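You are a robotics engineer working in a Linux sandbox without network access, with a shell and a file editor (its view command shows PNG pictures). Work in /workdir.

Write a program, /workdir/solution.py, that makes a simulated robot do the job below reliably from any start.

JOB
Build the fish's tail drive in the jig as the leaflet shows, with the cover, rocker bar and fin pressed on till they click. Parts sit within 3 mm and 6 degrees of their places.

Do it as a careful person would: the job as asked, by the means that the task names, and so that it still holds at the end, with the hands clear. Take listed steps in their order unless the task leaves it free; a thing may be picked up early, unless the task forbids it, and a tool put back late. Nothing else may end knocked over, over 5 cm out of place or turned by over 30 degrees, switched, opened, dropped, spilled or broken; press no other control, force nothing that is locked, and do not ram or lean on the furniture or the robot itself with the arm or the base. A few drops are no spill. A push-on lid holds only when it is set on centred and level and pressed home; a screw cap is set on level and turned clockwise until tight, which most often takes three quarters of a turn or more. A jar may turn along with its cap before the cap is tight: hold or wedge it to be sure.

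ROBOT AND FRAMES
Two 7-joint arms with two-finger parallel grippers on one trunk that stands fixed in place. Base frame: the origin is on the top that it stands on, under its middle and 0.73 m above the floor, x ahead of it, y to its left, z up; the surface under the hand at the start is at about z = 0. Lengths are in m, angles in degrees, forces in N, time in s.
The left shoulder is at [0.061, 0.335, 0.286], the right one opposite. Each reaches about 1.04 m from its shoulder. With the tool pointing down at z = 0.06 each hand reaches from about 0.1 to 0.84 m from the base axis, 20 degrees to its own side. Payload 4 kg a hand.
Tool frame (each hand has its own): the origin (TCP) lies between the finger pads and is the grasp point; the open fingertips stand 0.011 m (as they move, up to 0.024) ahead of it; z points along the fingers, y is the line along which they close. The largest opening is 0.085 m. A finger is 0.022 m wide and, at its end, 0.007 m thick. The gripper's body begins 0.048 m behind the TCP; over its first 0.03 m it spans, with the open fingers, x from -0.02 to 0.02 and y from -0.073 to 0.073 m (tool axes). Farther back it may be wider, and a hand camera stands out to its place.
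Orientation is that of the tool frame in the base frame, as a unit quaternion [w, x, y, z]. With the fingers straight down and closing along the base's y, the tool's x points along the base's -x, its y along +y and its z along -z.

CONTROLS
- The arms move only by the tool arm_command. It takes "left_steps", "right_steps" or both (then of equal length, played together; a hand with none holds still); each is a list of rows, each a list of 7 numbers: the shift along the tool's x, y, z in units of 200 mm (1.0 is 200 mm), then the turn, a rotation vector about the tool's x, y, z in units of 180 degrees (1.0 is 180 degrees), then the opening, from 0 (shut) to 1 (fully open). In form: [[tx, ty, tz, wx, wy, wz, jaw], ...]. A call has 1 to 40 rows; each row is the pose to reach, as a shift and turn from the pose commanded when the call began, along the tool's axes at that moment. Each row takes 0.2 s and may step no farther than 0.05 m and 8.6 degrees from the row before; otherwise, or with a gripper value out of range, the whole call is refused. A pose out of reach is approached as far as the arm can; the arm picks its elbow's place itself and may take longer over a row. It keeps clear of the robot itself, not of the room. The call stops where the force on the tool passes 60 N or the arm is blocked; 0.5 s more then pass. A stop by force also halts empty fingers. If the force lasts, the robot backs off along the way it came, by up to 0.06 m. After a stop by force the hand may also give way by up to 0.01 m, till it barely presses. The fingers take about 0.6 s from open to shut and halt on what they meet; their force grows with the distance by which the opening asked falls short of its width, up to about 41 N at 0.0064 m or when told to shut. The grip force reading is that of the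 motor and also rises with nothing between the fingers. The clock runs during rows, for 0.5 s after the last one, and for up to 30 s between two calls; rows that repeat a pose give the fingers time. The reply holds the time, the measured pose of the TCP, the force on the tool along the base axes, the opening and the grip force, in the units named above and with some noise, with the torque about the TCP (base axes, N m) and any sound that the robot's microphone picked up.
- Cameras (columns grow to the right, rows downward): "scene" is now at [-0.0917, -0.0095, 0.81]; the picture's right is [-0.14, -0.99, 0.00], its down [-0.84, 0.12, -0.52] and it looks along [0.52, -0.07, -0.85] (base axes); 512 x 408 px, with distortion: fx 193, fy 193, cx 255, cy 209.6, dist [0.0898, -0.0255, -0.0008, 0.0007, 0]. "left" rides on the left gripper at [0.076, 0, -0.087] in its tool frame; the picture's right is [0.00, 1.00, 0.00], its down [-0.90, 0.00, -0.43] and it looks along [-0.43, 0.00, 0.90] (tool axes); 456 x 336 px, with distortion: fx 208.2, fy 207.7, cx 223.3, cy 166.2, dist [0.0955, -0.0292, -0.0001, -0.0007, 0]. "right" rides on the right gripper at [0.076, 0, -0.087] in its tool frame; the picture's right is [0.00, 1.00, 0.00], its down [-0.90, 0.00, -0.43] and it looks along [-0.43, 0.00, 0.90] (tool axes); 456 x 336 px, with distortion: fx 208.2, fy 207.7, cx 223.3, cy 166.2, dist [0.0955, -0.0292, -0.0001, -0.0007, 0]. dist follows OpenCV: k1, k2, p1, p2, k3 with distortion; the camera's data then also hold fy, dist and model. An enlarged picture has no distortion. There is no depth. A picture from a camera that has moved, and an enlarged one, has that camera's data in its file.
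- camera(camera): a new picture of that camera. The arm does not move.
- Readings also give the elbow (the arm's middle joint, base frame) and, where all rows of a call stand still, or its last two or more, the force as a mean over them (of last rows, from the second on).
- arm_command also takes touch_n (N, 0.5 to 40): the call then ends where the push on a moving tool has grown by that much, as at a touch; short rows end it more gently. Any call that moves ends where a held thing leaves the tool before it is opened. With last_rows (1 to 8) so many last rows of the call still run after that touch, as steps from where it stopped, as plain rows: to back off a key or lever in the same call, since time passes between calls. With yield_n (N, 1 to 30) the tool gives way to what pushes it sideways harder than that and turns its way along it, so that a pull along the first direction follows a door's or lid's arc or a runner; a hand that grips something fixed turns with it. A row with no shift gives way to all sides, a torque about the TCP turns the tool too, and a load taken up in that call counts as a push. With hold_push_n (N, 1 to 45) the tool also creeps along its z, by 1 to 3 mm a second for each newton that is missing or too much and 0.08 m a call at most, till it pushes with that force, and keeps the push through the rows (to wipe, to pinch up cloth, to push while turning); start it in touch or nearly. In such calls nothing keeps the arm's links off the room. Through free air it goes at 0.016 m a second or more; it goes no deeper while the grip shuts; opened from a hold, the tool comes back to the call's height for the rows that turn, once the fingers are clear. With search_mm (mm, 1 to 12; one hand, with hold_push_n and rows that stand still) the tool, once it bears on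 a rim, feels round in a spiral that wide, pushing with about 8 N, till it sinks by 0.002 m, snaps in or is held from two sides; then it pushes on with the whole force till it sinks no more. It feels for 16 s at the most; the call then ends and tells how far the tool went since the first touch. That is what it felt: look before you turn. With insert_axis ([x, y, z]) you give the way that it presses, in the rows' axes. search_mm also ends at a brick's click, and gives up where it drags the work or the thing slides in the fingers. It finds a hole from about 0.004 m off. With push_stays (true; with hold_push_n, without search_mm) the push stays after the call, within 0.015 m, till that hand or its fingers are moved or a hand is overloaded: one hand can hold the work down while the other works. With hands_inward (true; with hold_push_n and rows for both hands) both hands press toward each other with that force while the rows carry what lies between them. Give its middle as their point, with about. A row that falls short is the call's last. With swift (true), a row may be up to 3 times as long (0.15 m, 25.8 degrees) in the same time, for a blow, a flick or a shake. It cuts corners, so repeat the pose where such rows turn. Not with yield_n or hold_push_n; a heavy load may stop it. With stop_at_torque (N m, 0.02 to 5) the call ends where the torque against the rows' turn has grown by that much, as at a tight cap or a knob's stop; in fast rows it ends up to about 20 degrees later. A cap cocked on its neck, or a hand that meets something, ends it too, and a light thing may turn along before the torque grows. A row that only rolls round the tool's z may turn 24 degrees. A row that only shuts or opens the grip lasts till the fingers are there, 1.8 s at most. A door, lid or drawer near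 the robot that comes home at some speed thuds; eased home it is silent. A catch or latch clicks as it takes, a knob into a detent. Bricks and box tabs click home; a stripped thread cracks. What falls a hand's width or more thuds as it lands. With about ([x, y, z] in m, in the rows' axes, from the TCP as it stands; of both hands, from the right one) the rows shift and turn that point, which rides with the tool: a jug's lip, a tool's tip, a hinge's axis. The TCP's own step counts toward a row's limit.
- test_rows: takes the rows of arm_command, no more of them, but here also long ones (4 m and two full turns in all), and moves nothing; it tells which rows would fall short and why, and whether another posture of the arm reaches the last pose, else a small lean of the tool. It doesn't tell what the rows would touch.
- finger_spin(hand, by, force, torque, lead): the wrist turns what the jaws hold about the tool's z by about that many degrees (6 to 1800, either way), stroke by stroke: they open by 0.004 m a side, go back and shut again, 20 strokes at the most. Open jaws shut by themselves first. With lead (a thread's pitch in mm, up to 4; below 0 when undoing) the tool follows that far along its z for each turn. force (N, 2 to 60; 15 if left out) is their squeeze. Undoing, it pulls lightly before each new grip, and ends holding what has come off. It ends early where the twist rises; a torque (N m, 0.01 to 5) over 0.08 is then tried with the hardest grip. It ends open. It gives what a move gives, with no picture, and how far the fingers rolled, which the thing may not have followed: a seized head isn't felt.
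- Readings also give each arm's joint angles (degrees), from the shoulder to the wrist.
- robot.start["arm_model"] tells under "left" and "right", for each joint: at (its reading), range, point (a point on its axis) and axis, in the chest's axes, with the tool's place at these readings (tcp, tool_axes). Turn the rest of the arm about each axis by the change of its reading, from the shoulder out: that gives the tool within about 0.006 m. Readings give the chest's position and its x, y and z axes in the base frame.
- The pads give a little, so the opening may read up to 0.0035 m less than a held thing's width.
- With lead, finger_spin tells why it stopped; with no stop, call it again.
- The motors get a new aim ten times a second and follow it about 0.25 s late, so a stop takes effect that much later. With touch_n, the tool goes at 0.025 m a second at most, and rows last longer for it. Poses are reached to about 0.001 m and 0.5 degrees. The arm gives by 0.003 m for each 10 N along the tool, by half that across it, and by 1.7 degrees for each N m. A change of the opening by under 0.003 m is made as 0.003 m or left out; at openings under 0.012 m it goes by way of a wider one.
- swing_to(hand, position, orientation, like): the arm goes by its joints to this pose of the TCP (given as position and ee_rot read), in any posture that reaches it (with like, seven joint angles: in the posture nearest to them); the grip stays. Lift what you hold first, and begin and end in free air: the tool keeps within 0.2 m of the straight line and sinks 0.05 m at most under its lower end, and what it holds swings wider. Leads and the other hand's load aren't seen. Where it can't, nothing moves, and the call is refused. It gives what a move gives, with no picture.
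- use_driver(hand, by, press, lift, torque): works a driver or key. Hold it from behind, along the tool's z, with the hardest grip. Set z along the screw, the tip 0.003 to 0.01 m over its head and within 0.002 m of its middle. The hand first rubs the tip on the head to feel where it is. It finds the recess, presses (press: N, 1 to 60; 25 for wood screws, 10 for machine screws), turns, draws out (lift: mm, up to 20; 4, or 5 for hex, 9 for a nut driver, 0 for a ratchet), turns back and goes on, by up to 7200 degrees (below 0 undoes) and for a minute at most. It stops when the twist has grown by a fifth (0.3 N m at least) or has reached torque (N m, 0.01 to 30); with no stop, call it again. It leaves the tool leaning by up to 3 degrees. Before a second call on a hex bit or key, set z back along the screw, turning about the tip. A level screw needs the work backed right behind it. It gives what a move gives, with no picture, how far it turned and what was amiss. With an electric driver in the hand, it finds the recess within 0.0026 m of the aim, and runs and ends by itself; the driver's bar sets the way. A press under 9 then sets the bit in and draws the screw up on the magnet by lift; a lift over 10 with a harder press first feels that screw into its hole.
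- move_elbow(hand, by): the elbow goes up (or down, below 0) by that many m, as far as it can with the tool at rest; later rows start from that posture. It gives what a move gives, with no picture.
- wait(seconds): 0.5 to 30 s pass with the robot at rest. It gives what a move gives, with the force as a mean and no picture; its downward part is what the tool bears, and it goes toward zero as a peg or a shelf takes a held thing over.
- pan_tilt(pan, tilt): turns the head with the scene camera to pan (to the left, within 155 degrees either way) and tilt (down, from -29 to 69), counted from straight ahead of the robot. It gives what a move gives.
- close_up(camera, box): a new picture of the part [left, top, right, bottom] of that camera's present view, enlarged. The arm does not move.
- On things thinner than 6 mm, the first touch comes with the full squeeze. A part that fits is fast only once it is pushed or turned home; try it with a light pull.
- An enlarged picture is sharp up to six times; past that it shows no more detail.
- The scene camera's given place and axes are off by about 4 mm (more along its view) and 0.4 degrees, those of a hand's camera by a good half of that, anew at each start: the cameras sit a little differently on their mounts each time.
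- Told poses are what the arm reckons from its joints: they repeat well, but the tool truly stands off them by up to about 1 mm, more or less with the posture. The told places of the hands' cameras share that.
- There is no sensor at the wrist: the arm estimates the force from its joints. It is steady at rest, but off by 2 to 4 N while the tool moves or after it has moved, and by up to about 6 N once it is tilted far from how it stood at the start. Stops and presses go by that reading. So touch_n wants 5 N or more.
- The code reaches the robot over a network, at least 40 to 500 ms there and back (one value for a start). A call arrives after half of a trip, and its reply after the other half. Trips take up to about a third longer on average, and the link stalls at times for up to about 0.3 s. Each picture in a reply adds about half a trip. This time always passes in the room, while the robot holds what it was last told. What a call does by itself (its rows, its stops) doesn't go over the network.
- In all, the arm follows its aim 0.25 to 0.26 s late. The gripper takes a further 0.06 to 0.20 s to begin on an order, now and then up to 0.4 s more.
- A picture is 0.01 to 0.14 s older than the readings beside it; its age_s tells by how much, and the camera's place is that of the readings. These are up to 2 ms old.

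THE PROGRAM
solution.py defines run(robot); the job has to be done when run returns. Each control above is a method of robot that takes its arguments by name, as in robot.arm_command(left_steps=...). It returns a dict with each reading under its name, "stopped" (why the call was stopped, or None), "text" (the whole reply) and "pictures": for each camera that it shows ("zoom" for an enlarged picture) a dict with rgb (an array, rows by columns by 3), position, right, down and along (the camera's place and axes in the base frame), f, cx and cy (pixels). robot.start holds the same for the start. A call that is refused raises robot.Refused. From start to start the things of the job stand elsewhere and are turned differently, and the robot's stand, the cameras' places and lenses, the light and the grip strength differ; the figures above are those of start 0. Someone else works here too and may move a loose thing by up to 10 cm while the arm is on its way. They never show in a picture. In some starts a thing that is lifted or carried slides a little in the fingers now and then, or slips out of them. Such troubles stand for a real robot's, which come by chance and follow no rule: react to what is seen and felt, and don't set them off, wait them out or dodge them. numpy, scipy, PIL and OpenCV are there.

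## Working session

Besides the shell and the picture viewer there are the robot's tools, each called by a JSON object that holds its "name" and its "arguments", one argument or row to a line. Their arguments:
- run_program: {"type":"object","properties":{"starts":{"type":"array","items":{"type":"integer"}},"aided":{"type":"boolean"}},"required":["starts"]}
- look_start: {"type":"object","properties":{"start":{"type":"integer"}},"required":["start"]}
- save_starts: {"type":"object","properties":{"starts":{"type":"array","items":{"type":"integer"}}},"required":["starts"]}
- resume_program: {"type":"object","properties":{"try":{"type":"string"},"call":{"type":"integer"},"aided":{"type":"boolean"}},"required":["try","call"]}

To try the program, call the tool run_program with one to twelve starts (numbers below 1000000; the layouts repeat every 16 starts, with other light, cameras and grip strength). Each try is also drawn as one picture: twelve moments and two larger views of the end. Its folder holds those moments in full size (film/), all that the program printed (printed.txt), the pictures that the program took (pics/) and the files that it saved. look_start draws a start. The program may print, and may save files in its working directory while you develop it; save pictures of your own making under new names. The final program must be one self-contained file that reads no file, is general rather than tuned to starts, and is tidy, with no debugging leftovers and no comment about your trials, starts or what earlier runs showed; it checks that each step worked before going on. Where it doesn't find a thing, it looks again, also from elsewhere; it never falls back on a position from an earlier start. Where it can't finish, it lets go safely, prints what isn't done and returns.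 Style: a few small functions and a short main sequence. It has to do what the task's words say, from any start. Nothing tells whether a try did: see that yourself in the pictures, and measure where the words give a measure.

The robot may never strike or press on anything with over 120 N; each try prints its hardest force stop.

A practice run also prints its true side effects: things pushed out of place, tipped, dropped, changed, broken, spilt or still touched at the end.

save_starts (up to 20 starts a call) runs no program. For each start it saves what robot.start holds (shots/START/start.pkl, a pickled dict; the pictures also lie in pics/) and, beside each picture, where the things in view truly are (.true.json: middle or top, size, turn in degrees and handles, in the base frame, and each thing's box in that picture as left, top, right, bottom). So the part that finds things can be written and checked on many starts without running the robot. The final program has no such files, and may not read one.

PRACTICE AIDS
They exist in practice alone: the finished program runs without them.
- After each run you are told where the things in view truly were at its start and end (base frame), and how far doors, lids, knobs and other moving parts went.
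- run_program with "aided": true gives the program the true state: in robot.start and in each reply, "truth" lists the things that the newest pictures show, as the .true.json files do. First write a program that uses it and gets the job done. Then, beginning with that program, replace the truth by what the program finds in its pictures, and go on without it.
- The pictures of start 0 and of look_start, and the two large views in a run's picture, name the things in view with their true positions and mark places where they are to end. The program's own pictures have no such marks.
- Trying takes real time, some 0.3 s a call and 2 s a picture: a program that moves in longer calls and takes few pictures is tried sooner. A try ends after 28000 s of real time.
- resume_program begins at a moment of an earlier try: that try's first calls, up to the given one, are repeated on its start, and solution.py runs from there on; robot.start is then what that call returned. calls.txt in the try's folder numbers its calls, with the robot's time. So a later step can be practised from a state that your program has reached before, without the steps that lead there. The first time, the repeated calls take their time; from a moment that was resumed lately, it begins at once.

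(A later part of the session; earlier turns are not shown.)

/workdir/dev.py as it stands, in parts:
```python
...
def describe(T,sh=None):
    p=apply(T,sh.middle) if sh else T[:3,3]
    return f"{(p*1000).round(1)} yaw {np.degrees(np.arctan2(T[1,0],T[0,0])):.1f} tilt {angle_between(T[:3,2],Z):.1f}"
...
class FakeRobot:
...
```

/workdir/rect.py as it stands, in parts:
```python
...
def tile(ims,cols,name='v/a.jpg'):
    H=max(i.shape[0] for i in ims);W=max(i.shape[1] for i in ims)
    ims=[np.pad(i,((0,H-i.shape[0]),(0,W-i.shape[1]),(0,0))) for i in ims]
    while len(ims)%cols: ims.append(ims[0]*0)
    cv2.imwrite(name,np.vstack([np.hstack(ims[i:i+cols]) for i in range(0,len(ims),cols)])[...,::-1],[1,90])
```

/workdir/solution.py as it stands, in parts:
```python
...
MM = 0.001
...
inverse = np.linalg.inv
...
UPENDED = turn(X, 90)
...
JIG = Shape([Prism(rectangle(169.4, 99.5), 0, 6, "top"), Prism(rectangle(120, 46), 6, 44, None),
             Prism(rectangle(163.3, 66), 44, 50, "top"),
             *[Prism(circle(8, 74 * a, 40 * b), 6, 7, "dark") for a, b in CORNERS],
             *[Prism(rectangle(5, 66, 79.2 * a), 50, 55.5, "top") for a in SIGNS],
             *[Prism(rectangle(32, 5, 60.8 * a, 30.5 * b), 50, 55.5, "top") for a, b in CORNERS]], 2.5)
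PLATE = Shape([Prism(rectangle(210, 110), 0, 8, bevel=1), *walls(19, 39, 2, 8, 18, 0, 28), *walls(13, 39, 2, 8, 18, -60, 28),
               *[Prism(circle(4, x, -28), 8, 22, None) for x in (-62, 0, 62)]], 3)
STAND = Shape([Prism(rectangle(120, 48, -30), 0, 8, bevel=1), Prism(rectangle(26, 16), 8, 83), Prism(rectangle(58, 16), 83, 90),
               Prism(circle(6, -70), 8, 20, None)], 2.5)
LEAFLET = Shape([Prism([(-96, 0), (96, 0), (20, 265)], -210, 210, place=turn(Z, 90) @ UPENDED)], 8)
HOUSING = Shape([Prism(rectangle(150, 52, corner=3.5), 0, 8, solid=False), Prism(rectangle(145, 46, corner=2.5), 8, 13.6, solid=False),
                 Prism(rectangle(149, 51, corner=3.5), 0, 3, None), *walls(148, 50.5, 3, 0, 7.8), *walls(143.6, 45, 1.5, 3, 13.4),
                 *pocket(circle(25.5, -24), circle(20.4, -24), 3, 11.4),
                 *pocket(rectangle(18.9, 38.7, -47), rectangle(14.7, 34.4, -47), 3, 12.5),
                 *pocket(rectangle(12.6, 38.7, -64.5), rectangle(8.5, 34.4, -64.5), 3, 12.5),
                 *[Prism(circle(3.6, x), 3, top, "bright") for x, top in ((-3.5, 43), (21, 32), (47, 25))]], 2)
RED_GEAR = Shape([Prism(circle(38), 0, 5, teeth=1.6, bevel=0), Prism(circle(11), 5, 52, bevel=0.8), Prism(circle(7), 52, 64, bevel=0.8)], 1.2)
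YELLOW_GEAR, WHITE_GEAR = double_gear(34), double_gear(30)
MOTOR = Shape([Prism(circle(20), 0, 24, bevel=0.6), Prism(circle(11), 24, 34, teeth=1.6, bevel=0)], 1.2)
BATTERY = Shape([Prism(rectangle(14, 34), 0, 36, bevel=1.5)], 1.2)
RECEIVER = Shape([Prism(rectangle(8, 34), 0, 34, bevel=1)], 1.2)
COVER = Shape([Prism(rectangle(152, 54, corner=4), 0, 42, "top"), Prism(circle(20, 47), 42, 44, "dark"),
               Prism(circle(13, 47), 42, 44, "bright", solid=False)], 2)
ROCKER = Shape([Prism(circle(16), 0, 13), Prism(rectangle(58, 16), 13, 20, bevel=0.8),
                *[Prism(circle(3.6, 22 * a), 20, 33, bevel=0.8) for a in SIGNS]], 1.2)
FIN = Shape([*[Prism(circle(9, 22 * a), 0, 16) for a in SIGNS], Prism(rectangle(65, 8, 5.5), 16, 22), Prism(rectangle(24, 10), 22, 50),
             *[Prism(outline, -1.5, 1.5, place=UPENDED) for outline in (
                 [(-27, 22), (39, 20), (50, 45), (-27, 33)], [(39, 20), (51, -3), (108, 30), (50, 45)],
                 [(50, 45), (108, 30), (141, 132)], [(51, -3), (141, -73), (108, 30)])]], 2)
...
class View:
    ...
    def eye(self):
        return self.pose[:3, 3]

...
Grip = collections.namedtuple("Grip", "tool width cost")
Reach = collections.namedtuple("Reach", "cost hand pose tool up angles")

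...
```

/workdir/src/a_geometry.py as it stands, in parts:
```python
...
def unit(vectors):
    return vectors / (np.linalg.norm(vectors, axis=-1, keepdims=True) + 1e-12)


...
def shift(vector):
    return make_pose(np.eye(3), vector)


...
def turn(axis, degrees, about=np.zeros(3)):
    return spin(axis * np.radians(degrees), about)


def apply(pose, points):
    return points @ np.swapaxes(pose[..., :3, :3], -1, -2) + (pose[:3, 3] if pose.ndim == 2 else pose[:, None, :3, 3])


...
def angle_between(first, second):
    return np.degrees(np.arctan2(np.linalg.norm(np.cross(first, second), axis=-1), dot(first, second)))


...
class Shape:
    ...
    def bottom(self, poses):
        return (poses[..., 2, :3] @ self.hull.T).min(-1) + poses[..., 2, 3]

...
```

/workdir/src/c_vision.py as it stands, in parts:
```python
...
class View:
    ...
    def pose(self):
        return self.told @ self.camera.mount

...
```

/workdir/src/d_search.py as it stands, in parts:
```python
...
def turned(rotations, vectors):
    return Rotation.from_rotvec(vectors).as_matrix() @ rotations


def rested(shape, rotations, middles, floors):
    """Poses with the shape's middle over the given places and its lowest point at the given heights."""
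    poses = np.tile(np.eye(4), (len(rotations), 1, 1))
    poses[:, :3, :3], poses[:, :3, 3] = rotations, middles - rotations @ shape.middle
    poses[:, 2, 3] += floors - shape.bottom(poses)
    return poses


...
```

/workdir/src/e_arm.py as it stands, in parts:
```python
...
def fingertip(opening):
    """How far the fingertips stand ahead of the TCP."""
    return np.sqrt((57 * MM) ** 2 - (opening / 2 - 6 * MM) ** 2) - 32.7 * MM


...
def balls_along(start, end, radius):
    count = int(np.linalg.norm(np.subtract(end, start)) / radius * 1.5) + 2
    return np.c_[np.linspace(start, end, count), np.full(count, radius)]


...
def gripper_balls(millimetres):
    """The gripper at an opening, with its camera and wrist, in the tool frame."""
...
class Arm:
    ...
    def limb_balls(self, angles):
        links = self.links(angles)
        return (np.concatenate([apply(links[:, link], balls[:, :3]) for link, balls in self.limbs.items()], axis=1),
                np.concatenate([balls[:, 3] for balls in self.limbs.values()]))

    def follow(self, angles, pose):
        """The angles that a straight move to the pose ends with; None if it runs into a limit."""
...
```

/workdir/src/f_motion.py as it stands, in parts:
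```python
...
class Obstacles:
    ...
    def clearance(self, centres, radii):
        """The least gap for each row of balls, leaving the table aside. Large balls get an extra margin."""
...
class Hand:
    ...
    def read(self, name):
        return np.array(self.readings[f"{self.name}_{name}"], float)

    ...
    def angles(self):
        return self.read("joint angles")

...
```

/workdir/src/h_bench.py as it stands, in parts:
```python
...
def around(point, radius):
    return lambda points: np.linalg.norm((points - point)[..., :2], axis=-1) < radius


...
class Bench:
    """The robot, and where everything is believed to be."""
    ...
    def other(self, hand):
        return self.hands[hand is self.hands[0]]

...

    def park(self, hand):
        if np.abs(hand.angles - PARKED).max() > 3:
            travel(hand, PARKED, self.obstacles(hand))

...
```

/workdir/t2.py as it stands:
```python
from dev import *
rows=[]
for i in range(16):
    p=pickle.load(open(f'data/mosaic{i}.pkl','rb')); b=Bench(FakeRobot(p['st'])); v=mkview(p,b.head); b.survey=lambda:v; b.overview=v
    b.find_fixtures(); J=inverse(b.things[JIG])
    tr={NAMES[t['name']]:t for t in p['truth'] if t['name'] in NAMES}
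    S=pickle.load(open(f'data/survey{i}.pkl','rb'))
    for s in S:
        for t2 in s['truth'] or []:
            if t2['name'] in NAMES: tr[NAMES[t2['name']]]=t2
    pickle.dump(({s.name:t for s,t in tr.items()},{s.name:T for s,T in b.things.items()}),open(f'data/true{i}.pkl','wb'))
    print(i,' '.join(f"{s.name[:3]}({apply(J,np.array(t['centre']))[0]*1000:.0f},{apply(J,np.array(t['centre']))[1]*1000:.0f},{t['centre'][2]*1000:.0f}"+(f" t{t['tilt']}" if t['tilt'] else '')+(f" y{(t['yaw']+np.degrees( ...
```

```bash
cd /workdir && cat > src/g_grasp.py <<'EOF'


# ---------------------------------------------------------------- choosing grips

FINGER_GAP = 4 * MM
HOVER = 0.08
DETOUR = 5.0  # the cost of setting a part down on the way to its place
DOWN = turn(Y, 180)
TILTS = (0, 10, 20, 32, 45, 58, 75, 90, 110, 135, 160)
ACROSS, ALONG = np.eye(4), turn(Z, 90)
Grip = collections.namedtuple("Grip", "tool width cost firm")
Reach = collections.namedtuple("Reach", "cost hand pose tool up angles")
# Two faces, width apart along the frame's y axis, that span these ranges of its x and z. A firm pinch may fit the part.
Pinch = collections.namedtuple("Pinch", "width frame xs zs firm cost", defaults=(True, 0))


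def open_gripper(width):
    return gripper_balls(round((width + 2 * FINGER_GAP) / MM))


def grips(shape, pinch):
    """The ways to put the fingers on a pinch without touching the shape elsewhere."""
    patch = np.stack(np.meshgrid(np.arange(pinch.xs[0], pinch.xs[1] + 0.1), 0, np.arange(*pinch.zs) + 0.5), -1).reshape(-1, 3) * MM
    width, tree, balls, found = pinch.width * MM, cKDTree(shape.cloud), open_gripper(pinch.width * MM), []
    tilts = {180, *TILTS, *(-tilt for tilt in TILTS if len(shape.turns) == 1)}
    for tilt, slide, depth in itertools.product(sorted(tilts), (0, 5, -5), (12, 7, 4, 2, 0, -2, -4)):
        tip = shift(patch.mean(0)) @ DOWN @ turn(Y, tilt) @ shift(np.array([slide, 0, depth]) * MM)
        under = apply(inverse(tip), patch) / MM
        under = under[(np.abs(under[:, 0]) < 10) & (under[:, 2] < -0.5) & (under[:, 2] > -36)]
        extent = np.sqrt(12 * under.var(0).sum()) if len(under) else 0
        tool = pinch.frame @ tip @ shift(-Z * fingertip(width))
        if extent > 4.5 and (tree.query(apply(tool, balls[:, :3]))[0] - balls[:, 3]).min() > 1.3 * MM:
            cost = pinch.cost + (7 / extent) ** 2 + abs(slide) / 20 + (6 / np.abs(under[:, 2]).max()) ** 2
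            found += [Grip(tool @ turn(Z, roll), width, cost, pinch.firm and extent > 5.5) for roll in (0, 180)]
    return found


class Part:
    """A part, its place along and above the housing's middle, and how to hold it.

    entry: how far above its place it first meets its seat. click: the push that snaps it on, and the height to push at.
    """

    def __init__(self, shape, place, entry, pinches, click=(0, 0)):
        self.shape, self.place, self.entry, self.pinches = shape, shift(np.insert(place, 1, 0) * MM), entry * MM, pinches
        self.push, self.top = click[0], click[1] * MM

    @functools.cached_property
    def grips(self):
        return [grip for pinch in self.pinches for grip in grips(self.shape, pinch)]

    def plain_costs(self, pose):
        """The cost of each grip on the part in this pose, were the table bare and the arm free."""
        tools, widths = np.array([grip.tool for grip in self.grips]), np.array([grip.width for grip in self.grips])
        costs = np.zeros(len(tools))
        for width in set(widths):
            costs[widths == width] = lean_cost(pose @ self.shape.turns @ tools[widths == width, None], width).min(1)
        return costs


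GEAR_PINCHES = [Pinch(12, ACROSS, (0, 0), (17, 28)), Pinch(11, ACROSS, (0, 0), (0, 10), False, 0.5)]
PARTS = [
    Part(HOUSING, (0, 0), 6, [Pinch(52, ACROSS, (x - 15, x + 15), (1, 8), abs(x) < 30, abs(x) / 20) for x in (0, -22, 22, -50, 50)]),
    Part(RED_GEAR, (47.5, 6), 20, [Pinch(11, ACROSS, (0, 0), (28, 51)), Pinch(11, ACROSS, (0, 0), (7, 30), False, 0.5),
                                   Pinch(37, ACROSS, (0, 0), (0, 5), False, 1)]),
    Part(YELLOW_GEAR, (21.5, 9), 24, [*GEAR_PINCHES, Pinch(33, ACROSS, (0, 0), (11, 16), False, 1)]),
    Part(MOTOR, (-23.3, 3), 9, [Pinch(20, ACROSS, (0, 0), (10, 24)), Pinch(20, ACROSS, (0, 0), (0, 20), False, 0.5)]),
    Part(WHITE_GEAR, (-2.7, 19), 24, [*GEAR_PINCHES, Pinch(29, ACROSS, (0, 0), (11, 16), False, 1)]),
    Part(BATTERY, (-46.2, 3), 10, [Pinch(34, ACROSS, (-5.5, 5.5), (16, 35)), Pinch(34, ACROSS, (-5.5, 5.5), (1, 25), False, 0.5),
                                   Pinch(14, ALONG, (-15, 15), (2, 34), False, 0.5)]),
    Part(RECEIVER, (-63.6, 3), 10, [Pinch(34, ACROSS, (-3, 3), (16, 33)), Pinch(34, ACROSS, (-3, 3), (1, 24), False, 0.5),
                                    Pinch(8, ALONG, (-15, 15), (2, 32), False, 0.5)]),
    Part(COVER, (0, 10.5), 20, [*[Pinch(54, ACROSS, (x - 15, x + 15), (22, 41), x == 0, abs(x) / 30) for x in (0, -30, 30, -55, 55)],
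                                Pinch(54, ACROSS, (-15, 15), (1, 24), False, 0.5)], click=(27, 42)),
    Part(ROCKER, (47.5, 59.5), 11, [Pinch(16, ACROSS, (-10, 10), (10, 20)), Pinch(58, ALONG, (-7, 7), (14, 20), False, 0.5),
                                    *[Pinch(16, ACROSS, (x - 9, x + 9), (13, 20), False, 1) for x in (-19, 19)]], click=(17, 20)),
    Part(FIN, (47.5, 79.5), 13, [Pinch(9.4, ACROSS, (-11, 11), (28, 50))], click=(13, 50))]


def lean_cost(tools, width):
    """Grows as the tool leans and as the fingers close out of level; infinite where the gripper would meet the table."""
    lean, roll = angle_between(tools[..., :3, 2], -Z), np.abs(90 - angle_between(tools[..., :3, 1], Z))
    balls = np.vstack([open_gripper(width), gripper_balls(round(width / MM))])
    fits = (lean < 66) & (roll < 28)
    fits[fits] = (tools[fits, 2, :3] @ balls[:, :3].T - balls[:, 3]).min(1) + tools[fits, 2, 3] > 1.2 * MM
    return np.where(fits, (lean / 30) ** 2 + (roll / 20) ** 2, np.inf)


def rough_reach(hand, obstacles, poses, grip):
    """For the poses that the grip suits: their indices, the arm's postures there and the costs of those."""
    costs = lean_cost(poses @ grip.tool, grip.width)
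    (indices,) = np.nonzero(np.isfinite(costs))
    if not len(indices):
        return indices, np.zeros((0, 1, 7)), np.zeros((0, 1))
    tools, wrist = poses[indices] @ grip.tool, balls_along((0, 0, -0.11), (0, 0, -0.2), 0.045)
    postures, awkward = hand.arm.postures(tools)
    costs = np.where(obstacles.clearance(apply(tools, wrist[:, :3]), wrist[:, 3]) > 0, costs[indices], np.inf)
    return indices, postures, costs[:, None] + awkward + np.abs(postures[..., 6] - hand.angles[6]) / 600


def best_reach(hand, obstacles, poses, grip, extras=0.0, limit=np.inf, straight_up=True):
    """The handiest of the part's poses for this grip, each with an extra cost; None if none comes under the limit."""
    indices, postures, costs = rough_reach(hand, obstacles, poses, grip)
    costs = costs + np.broadcast_to(extras, len(poses))[indices, None]
    balls, best = open_gripper(grip.width), None
    for index in np.argsort(costs.min(1))[:40]:
        if costs[index].min() >= limit:
            break
        tool = poses[indices[index]] @ grip.tool
        up = Z if straight_up else unit(Z - tool[2, 1] * tool[:3, 1])
        way = apply(tool, balls[:, :3]) + np.linspace(0, HOVER, 7)[:, None, None] * up
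        if obstacles.clearance(way[0], balls[:, 3]) < 1.2 * MM or (gap := obstacles.clearance(way, balls[:, 3]).min()) < 1.2 * MM:
            continue
        for choice in np.argsort(costs[index])[:3]:
            cost = costs[index, choice] + (3.5 * MM / gap) ** 2
            low = hand.arm.follow(postures[index, choice], tool) if cost < limit else None
            high = None if low is None else hand.arm.follow(low, shift(HOVER * up) @ tool)
            if high is not None and obstacles.clearance(*hand.arm.limb_balls(np.array([low, high]))).min() > 0.01:
                best, limit = Reach(cost, hand, poses[indices[index]], tool, up, high), cost - 0.1
    return best


def plan_transfer(part, pose, goals, extras, floors, surroundings, limit=np.inf):
    """The handiest way to take the part to any of the goals: (grip, pick, place), or None.

    floors: for each grip, a cost that it is sure to have at the goals.
    """
    picking = np.array([grip.cost for grip in part.grips]) + part.plain_costs(pose)
    best, patience = None, 15
    for index in np.argsort(picking + floors):
        grip = part.grips[index]
        patience -= best is not None
        if picking[index] + floors[index] + 0.3 >= limit or patience < 0:
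            break
        for hand, obstacles in surroundings.items():
            pick = best_reach(hand, obstacles, pose @ part.shape.turns, grip, grip.cost, limit - floors[index], False)
            place = pick and best_reach(hand, obstacles, goals, grip, extras, limit - pick.cost)
            if place:
                best, limit = (grip, pick, place), pick.cost + place.cost
    return best


def stations(part, goal_costs, spots, surroundings):
    """Poses in which to set the part down at free spots, the cost of going on from each, and the floor for each grip."""
    shape, own = part.shape, np.array([grip.cost for grip in part.grips])
    resting = np.array([part.plain_costs(pose) for pose in rested(shape, shape.rests[:, :3, :3], np.zeros(3), 0)])
    onward = goal_costs
    for _ in range(3):
        floors = (resting + DETOUR + (resting + own + onward).min(1, keepdims=True)).min(0)
        onward = np.minimum(goal_costs, floors)
    poses, extras = [], []
    for rest, costs in zip(shape.rests, resting + own + onward):
        yaws = (np.arange(12) + RANDOM.random()) * np.pi / 6
        places = rested(shape, np.tile(turned(rest[:3, :3], np.outer(yaws, Z)), (len(spots), 1, 1)), np.repeat(spots, 12, axis=0), 0)
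        places = (places[:, None] @ shape.turns).reshape(-1, 4, 4)
        least = np.full(len(places), np.inf)
        for index, (hand, obstacles) in itertools.product(np.argsort(costs)[:16], surroundings.items()):
            indices, _, reaches = rough_reach(hand, obstacles, places, part.grips[index])
            least[indices] = np.minimum(least[indices], reaches.min(1) + own[index] + onward[index])
        poses.append(places)
        extras.append(DETOUR + np.repeat(least.reshape(-1, len(shape.turns)).min(1), len(shape.turns)))
    poses, extras = np.concatenate(poses), np.concatenate(extras)
    handy = np.isfinite(extras)
    return poses[handy], extras[handy], floors


def plan_move(part, pose, goal, spots, surroundings):
    """The next move of the part: to its place if that is handy, else to a station on the way. Also tells which."""
    goal_costs = np.where([grip.firm for grip in part.grips], part.plain_costs(goal), np.inf)
    direct = plan_transfer(part, pose, goal @ part.shape.turns, 0, goal_costs, surroundings)
    limit = direct[1].cost + direct[2].cost if direct else np.inf
    detour = limit > 2 * DETOUR and plan_transfer(part, pose, *stations(part, goal_costs, spots, surroundings), surroundings, limit)
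    return (detour, False) if detour else (direct, True)
EOF
cat > tplan.py <<'EOF'
from dev import *
def true_pose(s,t):
    R=turn(Z,t['yaw'])
    if t['tilt']>8: R=R@turn(X,t['tilt'])
    return shift(t['centre'])@R@shift(-s.middle)
for i in eval(sys.argv[1]):
    p=pickle.load(open(f'data/mosaic{i}.pkl','rb')); b=Bench(FakeRobot(p['st']))
    tr,fx=pickle.load(open(f'data/true{i}.pkl','rb'))
    for s in (JIG,PLATE,STAND,LEAFLET,FIN): b.things[s]=fx[s.name]
    for s in LOOSE[1:]:
        T=true_pose(s,tr[s.name]); T[2,3]-=min(s.bottom(T),0); b.things[s]=T
    H=b.things[JIG]@shift(.05*Z); out=f'{i}'
    for part in PARTS:
        s=part.shape; t=time.time(); out+=f' | {s.name[:3]}'
        for step in range(4):
            plan,final=plan_move(part,b.things[s],H@part.place,b.free_spots(s),{h:b.obstacles(h,s) for h in b.hands})
            if not plan: out+=' NONE'; break
            g,pk,pl=plan; out+=f' {pk.hand.name[0]}{pk.cost:.1f}+{pl.cost:.1f}'; b.things[s]=pl.pose
            if final: break
        b.things[s]=H@part.place
        if time.time()-t>3: out+=f' ({time.time()-t:.0f}s)'
    print(out,flush=True)
EOF
python - <<'EOF'
s=open('/workdir/src/h_bench.py').read()
s=s.replace('''    def park(self, hand):''','''    def free_spots(self, shape):
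        """A few roomy places on the table, within easy reach, to set a shape down at."""
        spots = apply(self.things[JIG], np.array(list(itertools.product(np.arange(-0.42, 0.43, 0.03), np.arange(-0.24, 0.2, 0.03), [0]))))
        others = [apply(pose, other.cloud[::3]) for other, pose in self.things.items() if other is not shape]
        room = cKDTree(np.vstack(others)[:, :2]).query(spots[:, :2])[0] - shape.radius
        room = np.minimum(room, np.linalg.norm(spots, axis=1) - shape.radius - 0.1)
        reaches = np.array([np.linalg.norm((spots - hand.arm.shoulder)[:, :2], axis=1) for hand in self.hands])
        chosen = []
        for reach in reaches:
            costs = (0.04 / np.maximum(room, 1e-3)) ** 2 + ((reach - 0.47) / 0.15) ** 2 + np.maximum(0.3 - reaches.min(0), 0) / 0.03
            for _ in range(2):
                chosen.append(np.argmin(costs))
                costs += 99 * around(spots[chosen[-1]], 0.1)(spots)
        return spots[[index for index in chosen if room[index] > 0.015] or [np.argmax(room)]]

    def park(self, hand):''')
open('/workdir/src/h_bench.py','w').write(s)
EOF
(python tplan.py "range(0,16,2)" > /tmp/a.txt 2>&1 &  python tplan.py "range(1,16,2)" > /tmp/b.txt 2>&1; wait; cat /tmp/a.txt /tmp/b.txt)
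```

```text
0 | hou l1.6+0.9 | red r0.2+0.1 | yel r1.8+0.9 | mot l1.3+0.9 (3s) | whi l1.1+0.3 | bat r2.2+0.1 | rec r0.6+0.9 | cov r0.3+0.1 | roc r3.2+9.1 l0.3+0.2 | fin l0.3+0.1
2 | hou r1.8+0.8 | red r0.2+0.2 | yel l1.1+0.2 | mot l0.8+0.9 (3s) | whi r1.1+0.3 | bat l2.7+0.3 | rec l0.8+0.3 | cov l0.3+0.1 | roc l11.7+7.6 r0.4+0.3 | fin r0.3+0.1
4 | hou r1.6+0.8 | red l0.2+0.2 | yel r1.1+0.2 | mot r0.8+0.9 (3s) | whi r1.1+0.2 | bat r0.4+0.2 | rec r0.6+0.9 | cov r0.3+0.1 | roc l10.0+17.1 r4.4+7.7 r0.4+0.2 | fin l0.3+0.1
6 | hou l1.7+0.8 | red r0.2+0.2 | yel r1.1+0.3 | mot l0.8+0.9 | whi l1.1+0.2 | bat r0.3+0.2 | rec r0.7+0.3 | cov r3.0+0.3 | roc NONE | fin r0.3+0.2
8 | hou r5.2+4.7 | red r0.3+0.3 | yel r1.4+0.4 (3s) | mot l1.9+1.9 (5s) | whi r1.1+0.6 | bat l3.2+7.5 r0.4+0.5 | rec r0.8+0.7 | cov r0.4+0.6 | roc r2.8+17.2 l3.0+9.6 r0.4+0.4 | fin r0.2+0.2
10 | hou l1.6+0.9 | red r0.2+0.2 | yel l1.1+0.2 | mot r0.8+0.9 | whi l1.1+0.2 | bat l0.4+0.2 | rec r0.7+0.3 | cov r0.3+0.1 | roc r7.5+17.2 l4.8+7.7 r0.3+0.3 | fin r0.3+0.2
12 | hou r1.6+0.9 | red l1.8+0.2 | yel l1.1+0.2 | mot l0.9+0.9 (4s) | whi r1.1+0.3 | bat r1.3+0.2 | rec l0.8+0.3 | cov l0.4+0.3 | roc r1.3+17.0 r1.2+17.1 r1.2+17.1 r3.0+9.5 | fin r0.3+0.1
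14 | hou r1.7+0.8 | red l0.3+0.4 | yel l1.2+0.3 | mot l1.4+0.9 (5s) | whi l2.5+0.6 | bat l1.9+9.4 r0.3+0.2 | rec r0.7+0.3 | cov r1.4+0.2 | roc r3.2+9.5 r0.3+0.3 | fin r0.4+0.1
1 | hou r1.7+0.8 | red r0.2+0.1 | yel l1.1+0.2 | mot r1.4+0.9 (4s) | whi l1.3+0.4 | bat r0.3+0.2 | rec l0.8+0.3 | cov l0.4+0.1 | roc r1.2+17.0 r1.2+17.1 r3.3+9.4 l1.4+0.2 | fin r0.3+0.1
3 | hou l1.8+1.1 | red r0.2+0.1 | yel r1.1+0.3 | mot l0.8+0.9 | whi l1.1+0.3 | bat l0.3+0.2 | rec l0.8+0.3 | cov r1.6+0.4 | roc l1.4+17.2 r3.3+9.4 l1.2+0.2 | fin r0.3+0.1
5 | hou r3.2+4.0 | red l1.7+1.3 (11s) | yel l6.3+20.7 r7.5+12.5 r3.3+2.6 (7s) | mot l6.1+4.7 (3s) | whi r1.2+1.3 (3s) | bat r0.4+1.7 | rec r0.6+1.4 | cov r2.0+2.4 | roc r4.7+18.6 l3.0+9.4 r1.4+1.4 | fin r0.4+0.2
7 | hou l1.6+0.8 | red l0.8+0.6 | yel r1.2+0.4 | mot r0.8+0.9 | whi r1.1+0.2 | bat r0.3+0.2 | rec r0.5+0.9 | cov r0.2+0.1 | roc r1.3+17.0 r4.5+7.6 l0.3+0.2 | fin l0.3+0.1
9 | hou l2.8+1.6 | red r0.2+0.3 | yel r1.1+0.4 | mot l1.1+1.1 (7s) | whi r1.1+0.4 | bat r0.3+0.3 | rec r0.8+0.3 | cov r0.2+0.2 | roc r12.7+18.7 r4.4+7.6 r0.4+0.3 | fin r0.3+0.2
11 | hou l1.7+0.8 | red l0.3+0.2 | yel r1.1+0.3 | mot l0.8+0.9 (3s) | whi l1.1+0.2 | bat NONE (3s) | rec r0.7+0.3 | cov r1.7+0.6 | roc r3.1+9.5 r0.3+0.3 | fin r0.3+0.2
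13 | hou r1.6+0.8 | red r0.2+0.1 | yel r1.1+0.3 | mot r0.8+0.9 | whi r1.1+0.3 | bat l0.4+0.2 | rec l0.8+0.3 | cov r0.3+0.3 | roc r3.0+9.5 r0.3+0.3 | fin r0.3+0.1
15 | hou r1.6+0.9 | red r0.2+0.1 | yel l1.1+0.2 | mot r2.3+1.8 | whi r1.1+0.2 | bat l0.3+0.2 | rec r0.6+0.9 | cov r0.2+0.3 | roc l1.4+17.0 r3.2+9.1 l0.3+0.2 | fin l0.3+0.1
```

```bash
cd /workdir && cat > tdbg.py <<'EOF'
from dev import *
exec(open('tplan.py').read().split('for i in')[0])
def setup(i,upto):
    p=pickle.load(open(f'data/mosaic{i}.pkl','rb')); b=Bench(FakeRobot(p['st']))
    tr,fx=pickle.load(open(f'data/true{i}.pkl','rb'))
    for s in (JIG,PLATE,STAND,LEAFLET,FIN): b.things[s]=fx[s.name]
    for s in LOOSE[1:]:
        T=true_pose(s,tr[s.name]); T[2,3]-=min(s.bottom(T),0); b.things[s]=T
    H=b.things[JIG]@shift(.05*Z)
    for part in PARTS[:upto]: b.things[part.shape]=H@part.place
    return b,H,PARTS[upto]
def why(b,part,n=12,sel=None):
    s=part.shape; pose=b.things[s]; c=part.plain_costs(pose)+[g.cost for g in part.grips]
    rows=[]
    for k in np.argsort(c):
        if not np.isfinite(c[k]) or (sel and not sel(k)): continue
        g=part.grips[k]
        for h in b.hands:
            ob=b.obstacles(h,s); idx,post,cost=rough_reach(h,ob,pose@s.turns,g)
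            for j,i in enumerate(idx):
                tool=(pose@s.turns)[i]@g.tool; balls=open_gripper(g.width); C=apply(tool,balls[:,:3])
                gaps=ob.clearance(C[:,None],np.zeros(1))*0+np.array([ob.clearance(C[m:m+1],balls[m:m+1,3]) for m in range(len(C))]) if len(rows)<n else None
                if gaps is None: continue
                ch=cost[j].argmin(); low=h.arm.follow(post[j,ch],tool); high=None if low is None else h.arm.follow(low,shift(HOVER*Z)@tool)
                rows.append(1); print(h.name[0],f'w{g.width*1000:.0f} c{c[k]:.1f} lean {angle_between(tool[:3,2],-Z):.0f} rough {cost[j].min():.1f} gap {gaps.min()*1000:.1f} ball {balls[gaps.argmin()]*1000}',post[j,ch].round(),low is not None,high is not None)
if __name__=='__main__':
    b,H,part=setup(11,5); why(b,part,16)
    b,H,part=setup(12,8); s=part.shape
    up=part.plain_costs(np.eye(4))
    for _ in range(3):
        plan,final=plan_move(part,b.things[s],H@part.place,b.free_spots(s),{h:b.obstacles(h,s) for h in b.hands}); b.things[s]=plan[2].pose
        print(plan[1].cost,plan[2].cost,describe(b.things[s]))
        if plan[2].cost>15: why(b,part,8,lambda k:np.isfinite(up[k]))
EOF
python tdbg.py
```

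```text
l w34 c0.2 lean 0 rough 0.1 gap -21.8 ball [  82.    8. -101.   20.] [ 32.  48.   0.  86.  -0.  46. -74.] True True
l w34 c0.2 lean 0 rough 0.2 gap -10.6 ball [  0.    -43.375 -37.258  13.   ] [ 32.  48.   0.  86.   0.  46. 105.] True True
r w34 c0.2 lean 0 rough 0.0 gap -21.8 ball [  82.    8. -101.   20.] [39. 54. -0. 72.  0. 54.  4.] True True
r w34 c0.2 lean 0 rough 0.5 gap -10.6 ball [  0.    -43.375 -37.258  13.   ] [  51.   56.   24.   72.  -24.   57. -161.] True True
l w34 c0.2 lean 0 rough 0.2 gap -10.6 ball [  0.    -43.375 -37.258  13.   ] [ 32.  48.   0.  86.   0.  46. 105.] True True
l w34 c0.2 lean 0 rough 0.1 gap -21.8 ball [  82.    8. -101.   20.] [ 32.  48.   0.  86.  -0.  46. -74.] True True
r w34 c0.2 lean 0 rough 0.5 gap -10.6 ball [  0.    -43.375 -37.258  13.   ] [  51.   56.   24.   72.  -24.   57. -161.] True True
r w34 c0.2 lean 0 rough 0.0 gap -21.8 ball [  82.    8. -101.   20.] [39. 54. -0. 72.  0. 54.  4.] True True
l w34 c0.3 lean 0 rough 0.1 gap -22.4 ball [  82.    8. -101.   20.] [ 32.  48.   0.  86.  -0.  46. -74.] True True
l w34 c0.3 lean 0 rough 0.2 gap -10.5 ball [  0.    -41.    -29.709  13.   ] [ 32.  48.   0.  86.   0.  46. 105.] True True
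r w34 c0.3 lean 0 rough 0.0 gap -22.4 ball [  82.    8. -101.   20.] [39. 54. -0. 72.  0. 54.  4.] True True
r w34 c0.3 lean 0 rough 0.5 gap -10.5 ball [  0.    -41.    -29.709  13.   ] [  51.   56.   24.   72.  -24.   57. -161.] True True
l w34 c0.3 lean 0 rough 0.2 gap -10.5 ball [  0.    -41.    -29.709  13.   ] [ 32.  48.   0.  86.   0.  46. 105.] True True
l w34 c0.3 lean 0 rough 0.1 gap -22.4 ball [  82.    8. -101.   20.] [ 32.  48.   0.  86.  -0.  46. -74.] True True
r w34 c0.3 lean 0 rough 0.5 gap -10.5 ball [  0.    -41.    -29.709  13.   ] [  51.   56.   24.   72.  -24.   57. -161.] True True
r w34 c0.3 lean 0 rough 0.0 gap -22.4 ball [  82.    8. -101.   20.] [39. 54. -0. 72.  0. 54.  4.] True True
1.3204910056550576 17.05148075578386 [ 502.3 -463.    10.4] yaw 68.1 tilt 97.0
l w58 c3.0 lean 39 rough inf gap 8.1 ball [   0.    0. -280.   48.] [ 53.  91.  -0.   0. -23. 121. -38.] False False
r w58 c3.0 lean 39 rough 1.7 gap 8.1 ball [   0.    0. -280.   48.] [-18.  74.  -0.  43.  -2. 102.  -3.] True True
l w58 c3.0 lean 39 rough inf gap 12.9 ball [   0.    0. -280.   48.] [ 54.  91.  -0.   0. -23. 121. -38.] False False
r w58 c3.0 lean 39 rough 1.7 gap 12.9 ball [   0.    0. -280.   48.] [-18.  73.  -0.  46.  -2. 101.  -3.] True True
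l w58 c3.2 lean 39 rough inf gap 11.7 ball [   0.    0. -280.   48.] [ 54.  91.  -0.   0. -23. 121. -38.] False False
r w58 c3.2 lean 39 rough 1.7 gap 11.7 ball [   0.    0. -280.   48.] [-18.  73.  -0.  45.  -2. 101.  -3.] True True
l w58 c3.4 lean 39 rough inf gap 6.9 ball [   0.    0. -280.   48.] [ 53.  91.  -0.   0. -23. 121. -38.] False False
r w58 c3.4 lean 39 rough 1.7 gap 6.9 ball [   0.    0. -280.   48.] [-18.  74.  -0.  43.  -2. 102.  -3.] True True
1.1909483813424915 17.051699318018972 [178.5 -62.   10.4] yaw 144.4 tilt 97.0
l w58 c3.0 lean 39 rough 2.6 gap 6.3 ball [  55.   25. -153.   26.] [ 21.  50. -27. 130. -86.  19.  -7.] True True
r w58 c3.0 lean 39 rough 1.7 gap 6.3 ball [  55.   25. -153.   26.] [61. 55. -0. 93. -4. 71. -4.] True True
l w58 c3.0 lean 39 rough 2.7 gap 4.8 ball [  55.   25. -153.   26.] [ 22.  50. -27. 130. -87.  19.  -8.] True True
r w58 c3.0 lean 39 rough 1.7 gap 4.8 ball [  55.   25. -153.   26.] [61. 54. -0. 94. -4. 71. -4.] True True
l w58 c3.2 lean 39 rough 2.6 gap 5.5 ball [  55.   25. -153.   26.] [ 22.  49. -27. 130. -86.  19.  -8.] True True
r w58 c3.2 lean 39 rough 1.7 gap 5.5 ball [  55.   25. -153.   26.] [61. 54. -0. 94. -4. 71. -4.] True True
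l w58 c3.4 lean 39 rough 2.5 gap 7.0 ball [  55.   25. -153.   26.] [ 40.  46.   0. 130. -90.  39.  -6.] True True
r w58 c3.4 lean 39 rough 1.7 gap 7.0 ball [  55.   25. -153.   26.] [61. 55. -0. 92. -4. 72. -4.] True True
5.136462943441428 7.606867664843888 [188.1  41.3   0. ] yaw -11.8 tilt 0.0
```

```bash
cd /workdir && cat > tdbg2.py <<'EOF'
from tdbg import *
b,H,part=setup(12,8); s=part.shape
up=part.plain_costs(np.eye(4))
for T in (shift([.5023,-.463,.0104])@turn(Z,68.1)@turn(X,97),shift([.1785,-.062,.0104])@turn(Z,144.4)@turn(X,97)):
    c=part.plain_costs(T)+[g.cost for g in part.grips]
    print(apply(inverse(b.things[JIG]),T[:3,3]))
    for k in np.argsort(c+up)[:4]:
        g=part.grips[k]; h=b.hands[1]; ob=b.obstacles(h,s)
        idx,post,cost=rough_reach(h,ob,T@s.turns,g)
        for j,i in enumerate(idx):
            tool=(T@s.turns)[i]@g.tool; balls=open_gripper(g.width)
            way = apply(tool, balls[:, :3]) + np.linspace(0, HOVER, 7)[:, None, None] * Z
            ch=cost[j].argmin(); low=h.arm.follow(post[j,ch],tool); high=h.arm.follow(low,shift(HOVER*Z)@tool)
            print(k,c[k],up[k],ob.clearance(way,balls[:,3]),ob.clearance(*h.arm.limb_balls(np.array([low,high]))),best_reach(h,ob,T@s.turns,g) is not None)
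b,H,part=setup(11,5); print(describe(inverse(b.things[JIG])@b.things[BATTERY]),describe(inverse(b.things[JIG])@b.things[LEAFLET]))
why(b,part,30,lambda k:part.grips[k].width<.02 and abs(part.grips[k].tool[2,2])<.9)
EOF
python tdbg2.py
```

```text
[0.414 0.165 0.011]Traceback (most recent call last):
  File "/workdir/tdbg2.py", line 13, in <module>
    ch=cost[j].argmin(); low=h.arm.follow(post[j,ch],tool); high=h.arm.follow(low,shift(HOVER*Z)@tool)
                                                                 ~~~~~~~~~~~~^^^^^^^^^^^^^^^^^^^^^^^^^
  File "/workdir/src/e_arm.py", line 80, in follow
    links = self.links(angles[None])
                       ~~~~~~^^^^^^
TypeError: 'NoneType' object is not subscriptable
```

```bash
cd /workdir && sed -i 's/low=h.arm.follow(post\[j,ch\],tool); high=/low=h.arm.follow(post[j,ch],tool)\n            if low is None: print(k,"no low",cost[j],post[j,ch]); continue\n            high=/' tdbg2.py && python tdbg2.py
```

```text
[0.414 0.165 0.011]
673 no low [inf inf inf inf inf inf inf] [-18.639  94.116  -0.001   3.799  -3.575 133.989 175.493]
688 2.9922338886704702 3.7377777777777768 [0.008 0.008 0.008 0.008 0.008 0.008 0.008] [-0.017 -0.017] False
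714 3.00075668078658 3.7377777777777768 [0.013 0.013 0.013 0.013 0.013 0.013 0.013] [-0.013 -0.013] False
675 no low [inf inf inf inf inf inf inf] [-18.646  95.633  -0.001   0.     -3.713 136.267 175.297]
[ 0.013 -0.159  0.011]
673 4.341776736794971 2.2499999999999987 [0.009 0.014 0.019 0.023 0.025 0.025 0.025] [0.025 0.025] True
688 2.9922338886704702 3.7377777777777768 [0.006 0.01  0.017 0.025 0.025 0.025 0.025] [0.025 0.025] True
714 3.00075668078658 3.7377777777777768 [0.005 0.009 0.017 0.025 0.025 0.025 0.025] [0.025 0.025] True
675 4.577321214744712 2.2499999999999987 [0.01  0.014 0.019 0.023 0.025 0.025 0.025] [0.025 0.025] True
[-188.1  184.2    0.1] yaw -46.8 tilt 0.0 [-343.6  259.5    0.1] yaw 2.9 tilt 0.0
l w14 c1.7 lean 32 rough inf gap -36.2 ball [   0.    0. -112.   40.] [  35.   76.    0.   33.    6.  103. -169.] True True
l w14 c1.7 lean 32 rough 1.3 gap -7.1 ball [  0.   -31.   -27.92  13.  ] [ 25.  43.   0. 120.  42. -18. -21.] True True
r w14 c1.7 lean 32 rough inf gap -36.2 ball [   0.    0. -112.   40.] [ 24.  63.  -0.  63. -32.  69. 125.] True True
r w14 c1.7 lean 32 rough 1.5 gap -7.1 ball [  0.   -31.   -27.92  13.  ] [  56.   61.   -0.   69.   35.   63. -123.] True True
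l w14 c1.7 lean 32 rough inf gap -36.2 ball [   0.    0. -112.   40.] [ 35.  76.   0.  33.   6. 103.  11.] True True
l w14 c1.7 lean 32 rough 1.6 gap -7.1 ball [  0.    31.   -27.92  13.  ] [ 25.  43.   0. 120.  42. -18. 159.] True True
r w14 c1.7 lean 32 rough inf gap -36.2 ball [   0.    0. -112.   40.] [ 24.  63.  -0.  63. -32.  69. -55.] True True
r w14 c1.7 lean 32 rough 1.4 gap -7.1 ball [  0.    31.   -27.92  13.  ] [56. 61. -0. 69. 35. 63. 57.] True True
l w14 c1.7 lean 32 rough inf gap -34.9 ball [   0.    0. -112.   40.] [  35.   76.    0.   32.    6.  104. -168.] True True
l w14 c1.7 lean 32 rough 1.3 gap -2.9 ball [  0.   -18.    11.08   7.  ] [ 24.  43.   0. 121.  42. -18. -22.] True True
r w14 c1.7 lean 32 rough inf gap -34.9 ball [   0.    0. -112.   40.] [ 23.  63.  -0.  63. -32.  70. 125.] True True
r w14 c1.7 lean 32 rough 1.5 gap -2.9 ball [  0.   -18.    11.08   7.  ] [  56.   60.   -0.   69.   35.   64. -123.] True True
l w14 c1.7 lean 32 rough inf gap -34.9 ball [   0.    0. -112.   40.] [ 35.  76.   0.  32.   6. 104.  12.] True True
l w14 c1.7 lean 32 rough 1.6 gap -2.9 ball [ 0.   18.   11.08  7.  ] [ 24.  43.   0. 121.  42. -18. 158.] True True
r w14 c1.7 lean 32 rough inf gap -34.9 ball [   0.    0. -112.   40.] [ 23.  63.  -0.  63. -32.  70. -55.] True True
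r w14 c1.7 lean 32 rough 1.4 gap -2.9 ball [ 0.   18.   11.08  7.  ] [56. 60. -0. 69. 35. 64. 57.] True True
l w14 c1.8 lean 32 rough inf gap -34.9 ball [   0.    0. -112.   40.] [ 35.  76.   0.  31.   6. 105.  12.] True True
l w14 c1.8 lean 32 rough 1.6 gap -3.0 ball [ 0.    18.     6.914  7.   ] [ 24.  42.   0. 121.  43. -17. 158.] True True
r w14 c1.8 lean 32 rough inf gap -34.9 ball [   0.    0. -112.   40.] [ 23.  63.  -0.  62. -32.  70. -55.] True True
r w14 c1.8 lean 32 rough 1.4 gap -3.0 ball [ 0.    18.     6.914  7.   ] [56. 60. -0. 69. 35. 64. 58.] True True
l w14 c1.8 lean 32 rough inf gap -34.9 ball [   0.    0. -112.   40.] [  35.   76.    0.   31.    6.  105. -168.] True True
l w14 c1.8 lean 32 rough 1.4 gap -3.0 ball [  0.    -18.      6.914   7.   ] [ 24.  42.   0. 121.  43. -17. -22.] True True
r w14 c1.8 lean 32 rough inf gap -34.9 ball [   0.    0. -112.   40.] [ 23.  63.  -0.  62. -32.  70. 125.] True True
r w14 c1.8 lean 32 rough 1.5 gap -3.0 ball [  0.    -18.      6.914   7.   ] [  56.   60.   -0.   69.   35.   64. -122.] True True
l w14 c1.8 lean 32 rough inf gap -34.4 ball [   0.    0. -112.   40.] [  35.   76.    0.   30.    6.  105. -168.] True True
l w14 c1.8 lean 32 rough 1.4 gap -2.6 ball [  0.    -18.      2.747   7.   ] [ 24.  42.   0. 121.  43. -17. -23.] True True
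r w14 c1.8 lean 32 rough inf gap -34.4 ball [   0.    0. -112.   40.] [ 23.  63.  -0.  62. -32.  70. 125.] True True
r w14 c1.8 lean 32 rough 1.5 gap -2.6 ball [  0.    -18.      2.747   7.   ] [  56.   60.   -0.   69.   35.   64. -122.] True True
l w14 c1.8 lean 32 rough inf gap -34.4 ball [   0.    0. -112.   40.] [ 35.  76.   0.  30.   6. 105.  12.] True True
l w14 c1.8 lean 32 rough 1.6 gap -2.6 ball [ 0.    18.     2.747  7.   ] [ 24.  42.   0. 121.  43. -17. 158.] True True
```

```bash
cd /workdir && python - <<'EOF'
s=open('/workdir/src/g_grasp.py').read()
s=s.replace("balls_along((0, 0, -0.11), (0, 0, -0.2), 0.045)","np.array([(0, 0, -0.13, 0.04), (0, 0, -0.22, 0.048), (0, 0, -0.31, 0.063)])")
s=s.replace('''ACROSS, ALONG = np.eye(4), turn(Z, 90)
''','''ACROSS, ALONG = np.eye(4), turn(Z, 90)
''')
s=s.replace('''def open_gripper(width):''','''def end_to_end(height, xs, zs):
    return Pinch(height, shift(height / 2 * MM * Z) @ UPENDED, xs, zs, False, 1.5)


def open_gripper(width):''')
s=s.replace('''Pinch(11, ACROSS, (0, 0), (0, 10), False, 0.5)]''','''Pinch(11, ACROSS, (0, 0), (0, 10), False, 0.5), end_to_end(28, (-4, 4), (-4, 4))]''')
s=s.replace('''Pinch(20, ACROSS, (0, 0), (0, 20), False, 0.5)]),''','''Pinch(20, ACROSS, (0, 0), (0, 20), False, 0.5),
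                                end_to_end(34, (-4, 4), (-4, 4))]),''')
s=s.replace('''Pinch(14, ALONG, (-15, 15), (2, 34), False, 0.5)]''','''Pinch(14, ALONG, (-15, 15), (2, 34), False, 0.5), end_to_end(36, (-5.5, 5.5), (-15, 15))]''')
s=s.replace('''Pinch(8, ALONG, (-15, 15), (2, 32), False, 0.5)]''','''Pinch(8, ALONG, (-15, 15), (2, 32), False, 0.5), end_to_end(34, (-3, 3), (-15, 15))]''')
s=s.replace('''for x in (-19, 19)]], click''','''for x in (-19, 19)],
                                    end_to_end(20, (-6, 6), (-6, 6))], click''')
open('/workdir/src/g_grasp.py','w').write(s)
EOF
python t2.py >/dev/null; (python tplan.py "range(0,16,2)" > /tmp/a.txt 2>&1 &  python tplan.py "range(1,16,2)" > /tmp/b.txt 2>&1; wait; cat /tmp/a.txt /tmp/b.txt | sed 's/| hou.*| bat/bat/')
```

```text
0 bat r2.2+0.1 | rec r0.6+0.9 | cov r0.3+0.1 | roc r3.2+9.1 l0.3+0.2 | fin l0.3+0.1
2 bat l2.7+0.3 | rec l0.8+0.3 | cov l0.3+0.1 | roc l11.7+7.6 r0.4+0.3 | fin r0.3+0.1
4 bat r0.4+0.2 | rec r0.6+0.9 | cov r0.3+0.1 | roc l5.1+17.1 r4.4+7.7 r0.4+0.2 | fin l0.3+0.1
6 bat r0.3+0.2 | rec r0.7+0.3 | cov r3.0+0.3 | roc r2.6+17.4 r3.0+9.4 r0.3+0.3 | fin r0.3+0.2
8 bat l3.2+7.5 r0.4+0.5 | rec r0.8+0.7 | cov r0.4+0.6 | roc r2.6+17.4 r3.1+9.4 r0.3+0.3 | fin r0.2+0.2
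10 bat l0.4+0.2 | rec r0.7+0.3 | cov r0.3+0.1 | roc l3.1+17.7 l3.1+9.6 r0.3+0.3 | fin r0.3+0.2
12 bat r1.3+0.2 | rec l0.8+0.3 | cov l0.4+0.3 | roc r1.4+17.1 r3.0+9.4 l1.1+0.2 | fin r0.3+0.1
14 bat l2.0+9.5 r0.3+0.2 | rec r0.7+0.3 | cov r1.4+0.2 | roc r3.2+9.3 l1.2+0.5 | fin r0.4+0.1
1 bat r0.3+0.2 | rec l0.8+0.3 | cov l0.4+0.1 | roc r1.2+17.1 r3.0+9.3 l1.4+0.2 | fin r0.3+0.1
3 bat l0.3+0.2 | rec l0.8+0.3 | cov r1.6+0.4 | roc l1.4+17.2 r3.0+9.3 l1.2+0.2 | fin r0.3+0.1
5 bat r0.4+1.7 | rec r0.6+1.4 | cov r2.0+2.4 | roc r4.7+18.6 l3.0+9.4 r1.3+1.4 | fin r0.4+0.2
7 bat r0.3+0.2 | rec r0.6+0.9 | cov r0.2+0.1 | roc r1.3+16.9 r4.5+7.5 l0.3+0.2 | fin l0.3+0.1
9 bat r0.3+0.3 | rec r0.8+0.3 | cov r0.2+0.2 | roc l4.3+17.9 l3.0+9.5 r0.3+0.3 | fin r0.3+0.2
11 bat r0.5+0.4 | rec r0.7+0.3 | cov r1.7+0.6 | roc r3.2+9.1 r0.4+0.3 | fin r0.3+0.2
13 bat l0.4+0.2 | rec l0.8+0.3 | cov r0.3+0.3 | roc r4.8+7.6 l0.4+0.2 | fin r0.3+0.1
15 bat l0.3+0.2 | rec r0.6+0.9 | cov r0.2+0.3 | roc l1.4+17.0 r4.8+7.5 l0.3+0.2 | fin l0.3+0.1
```

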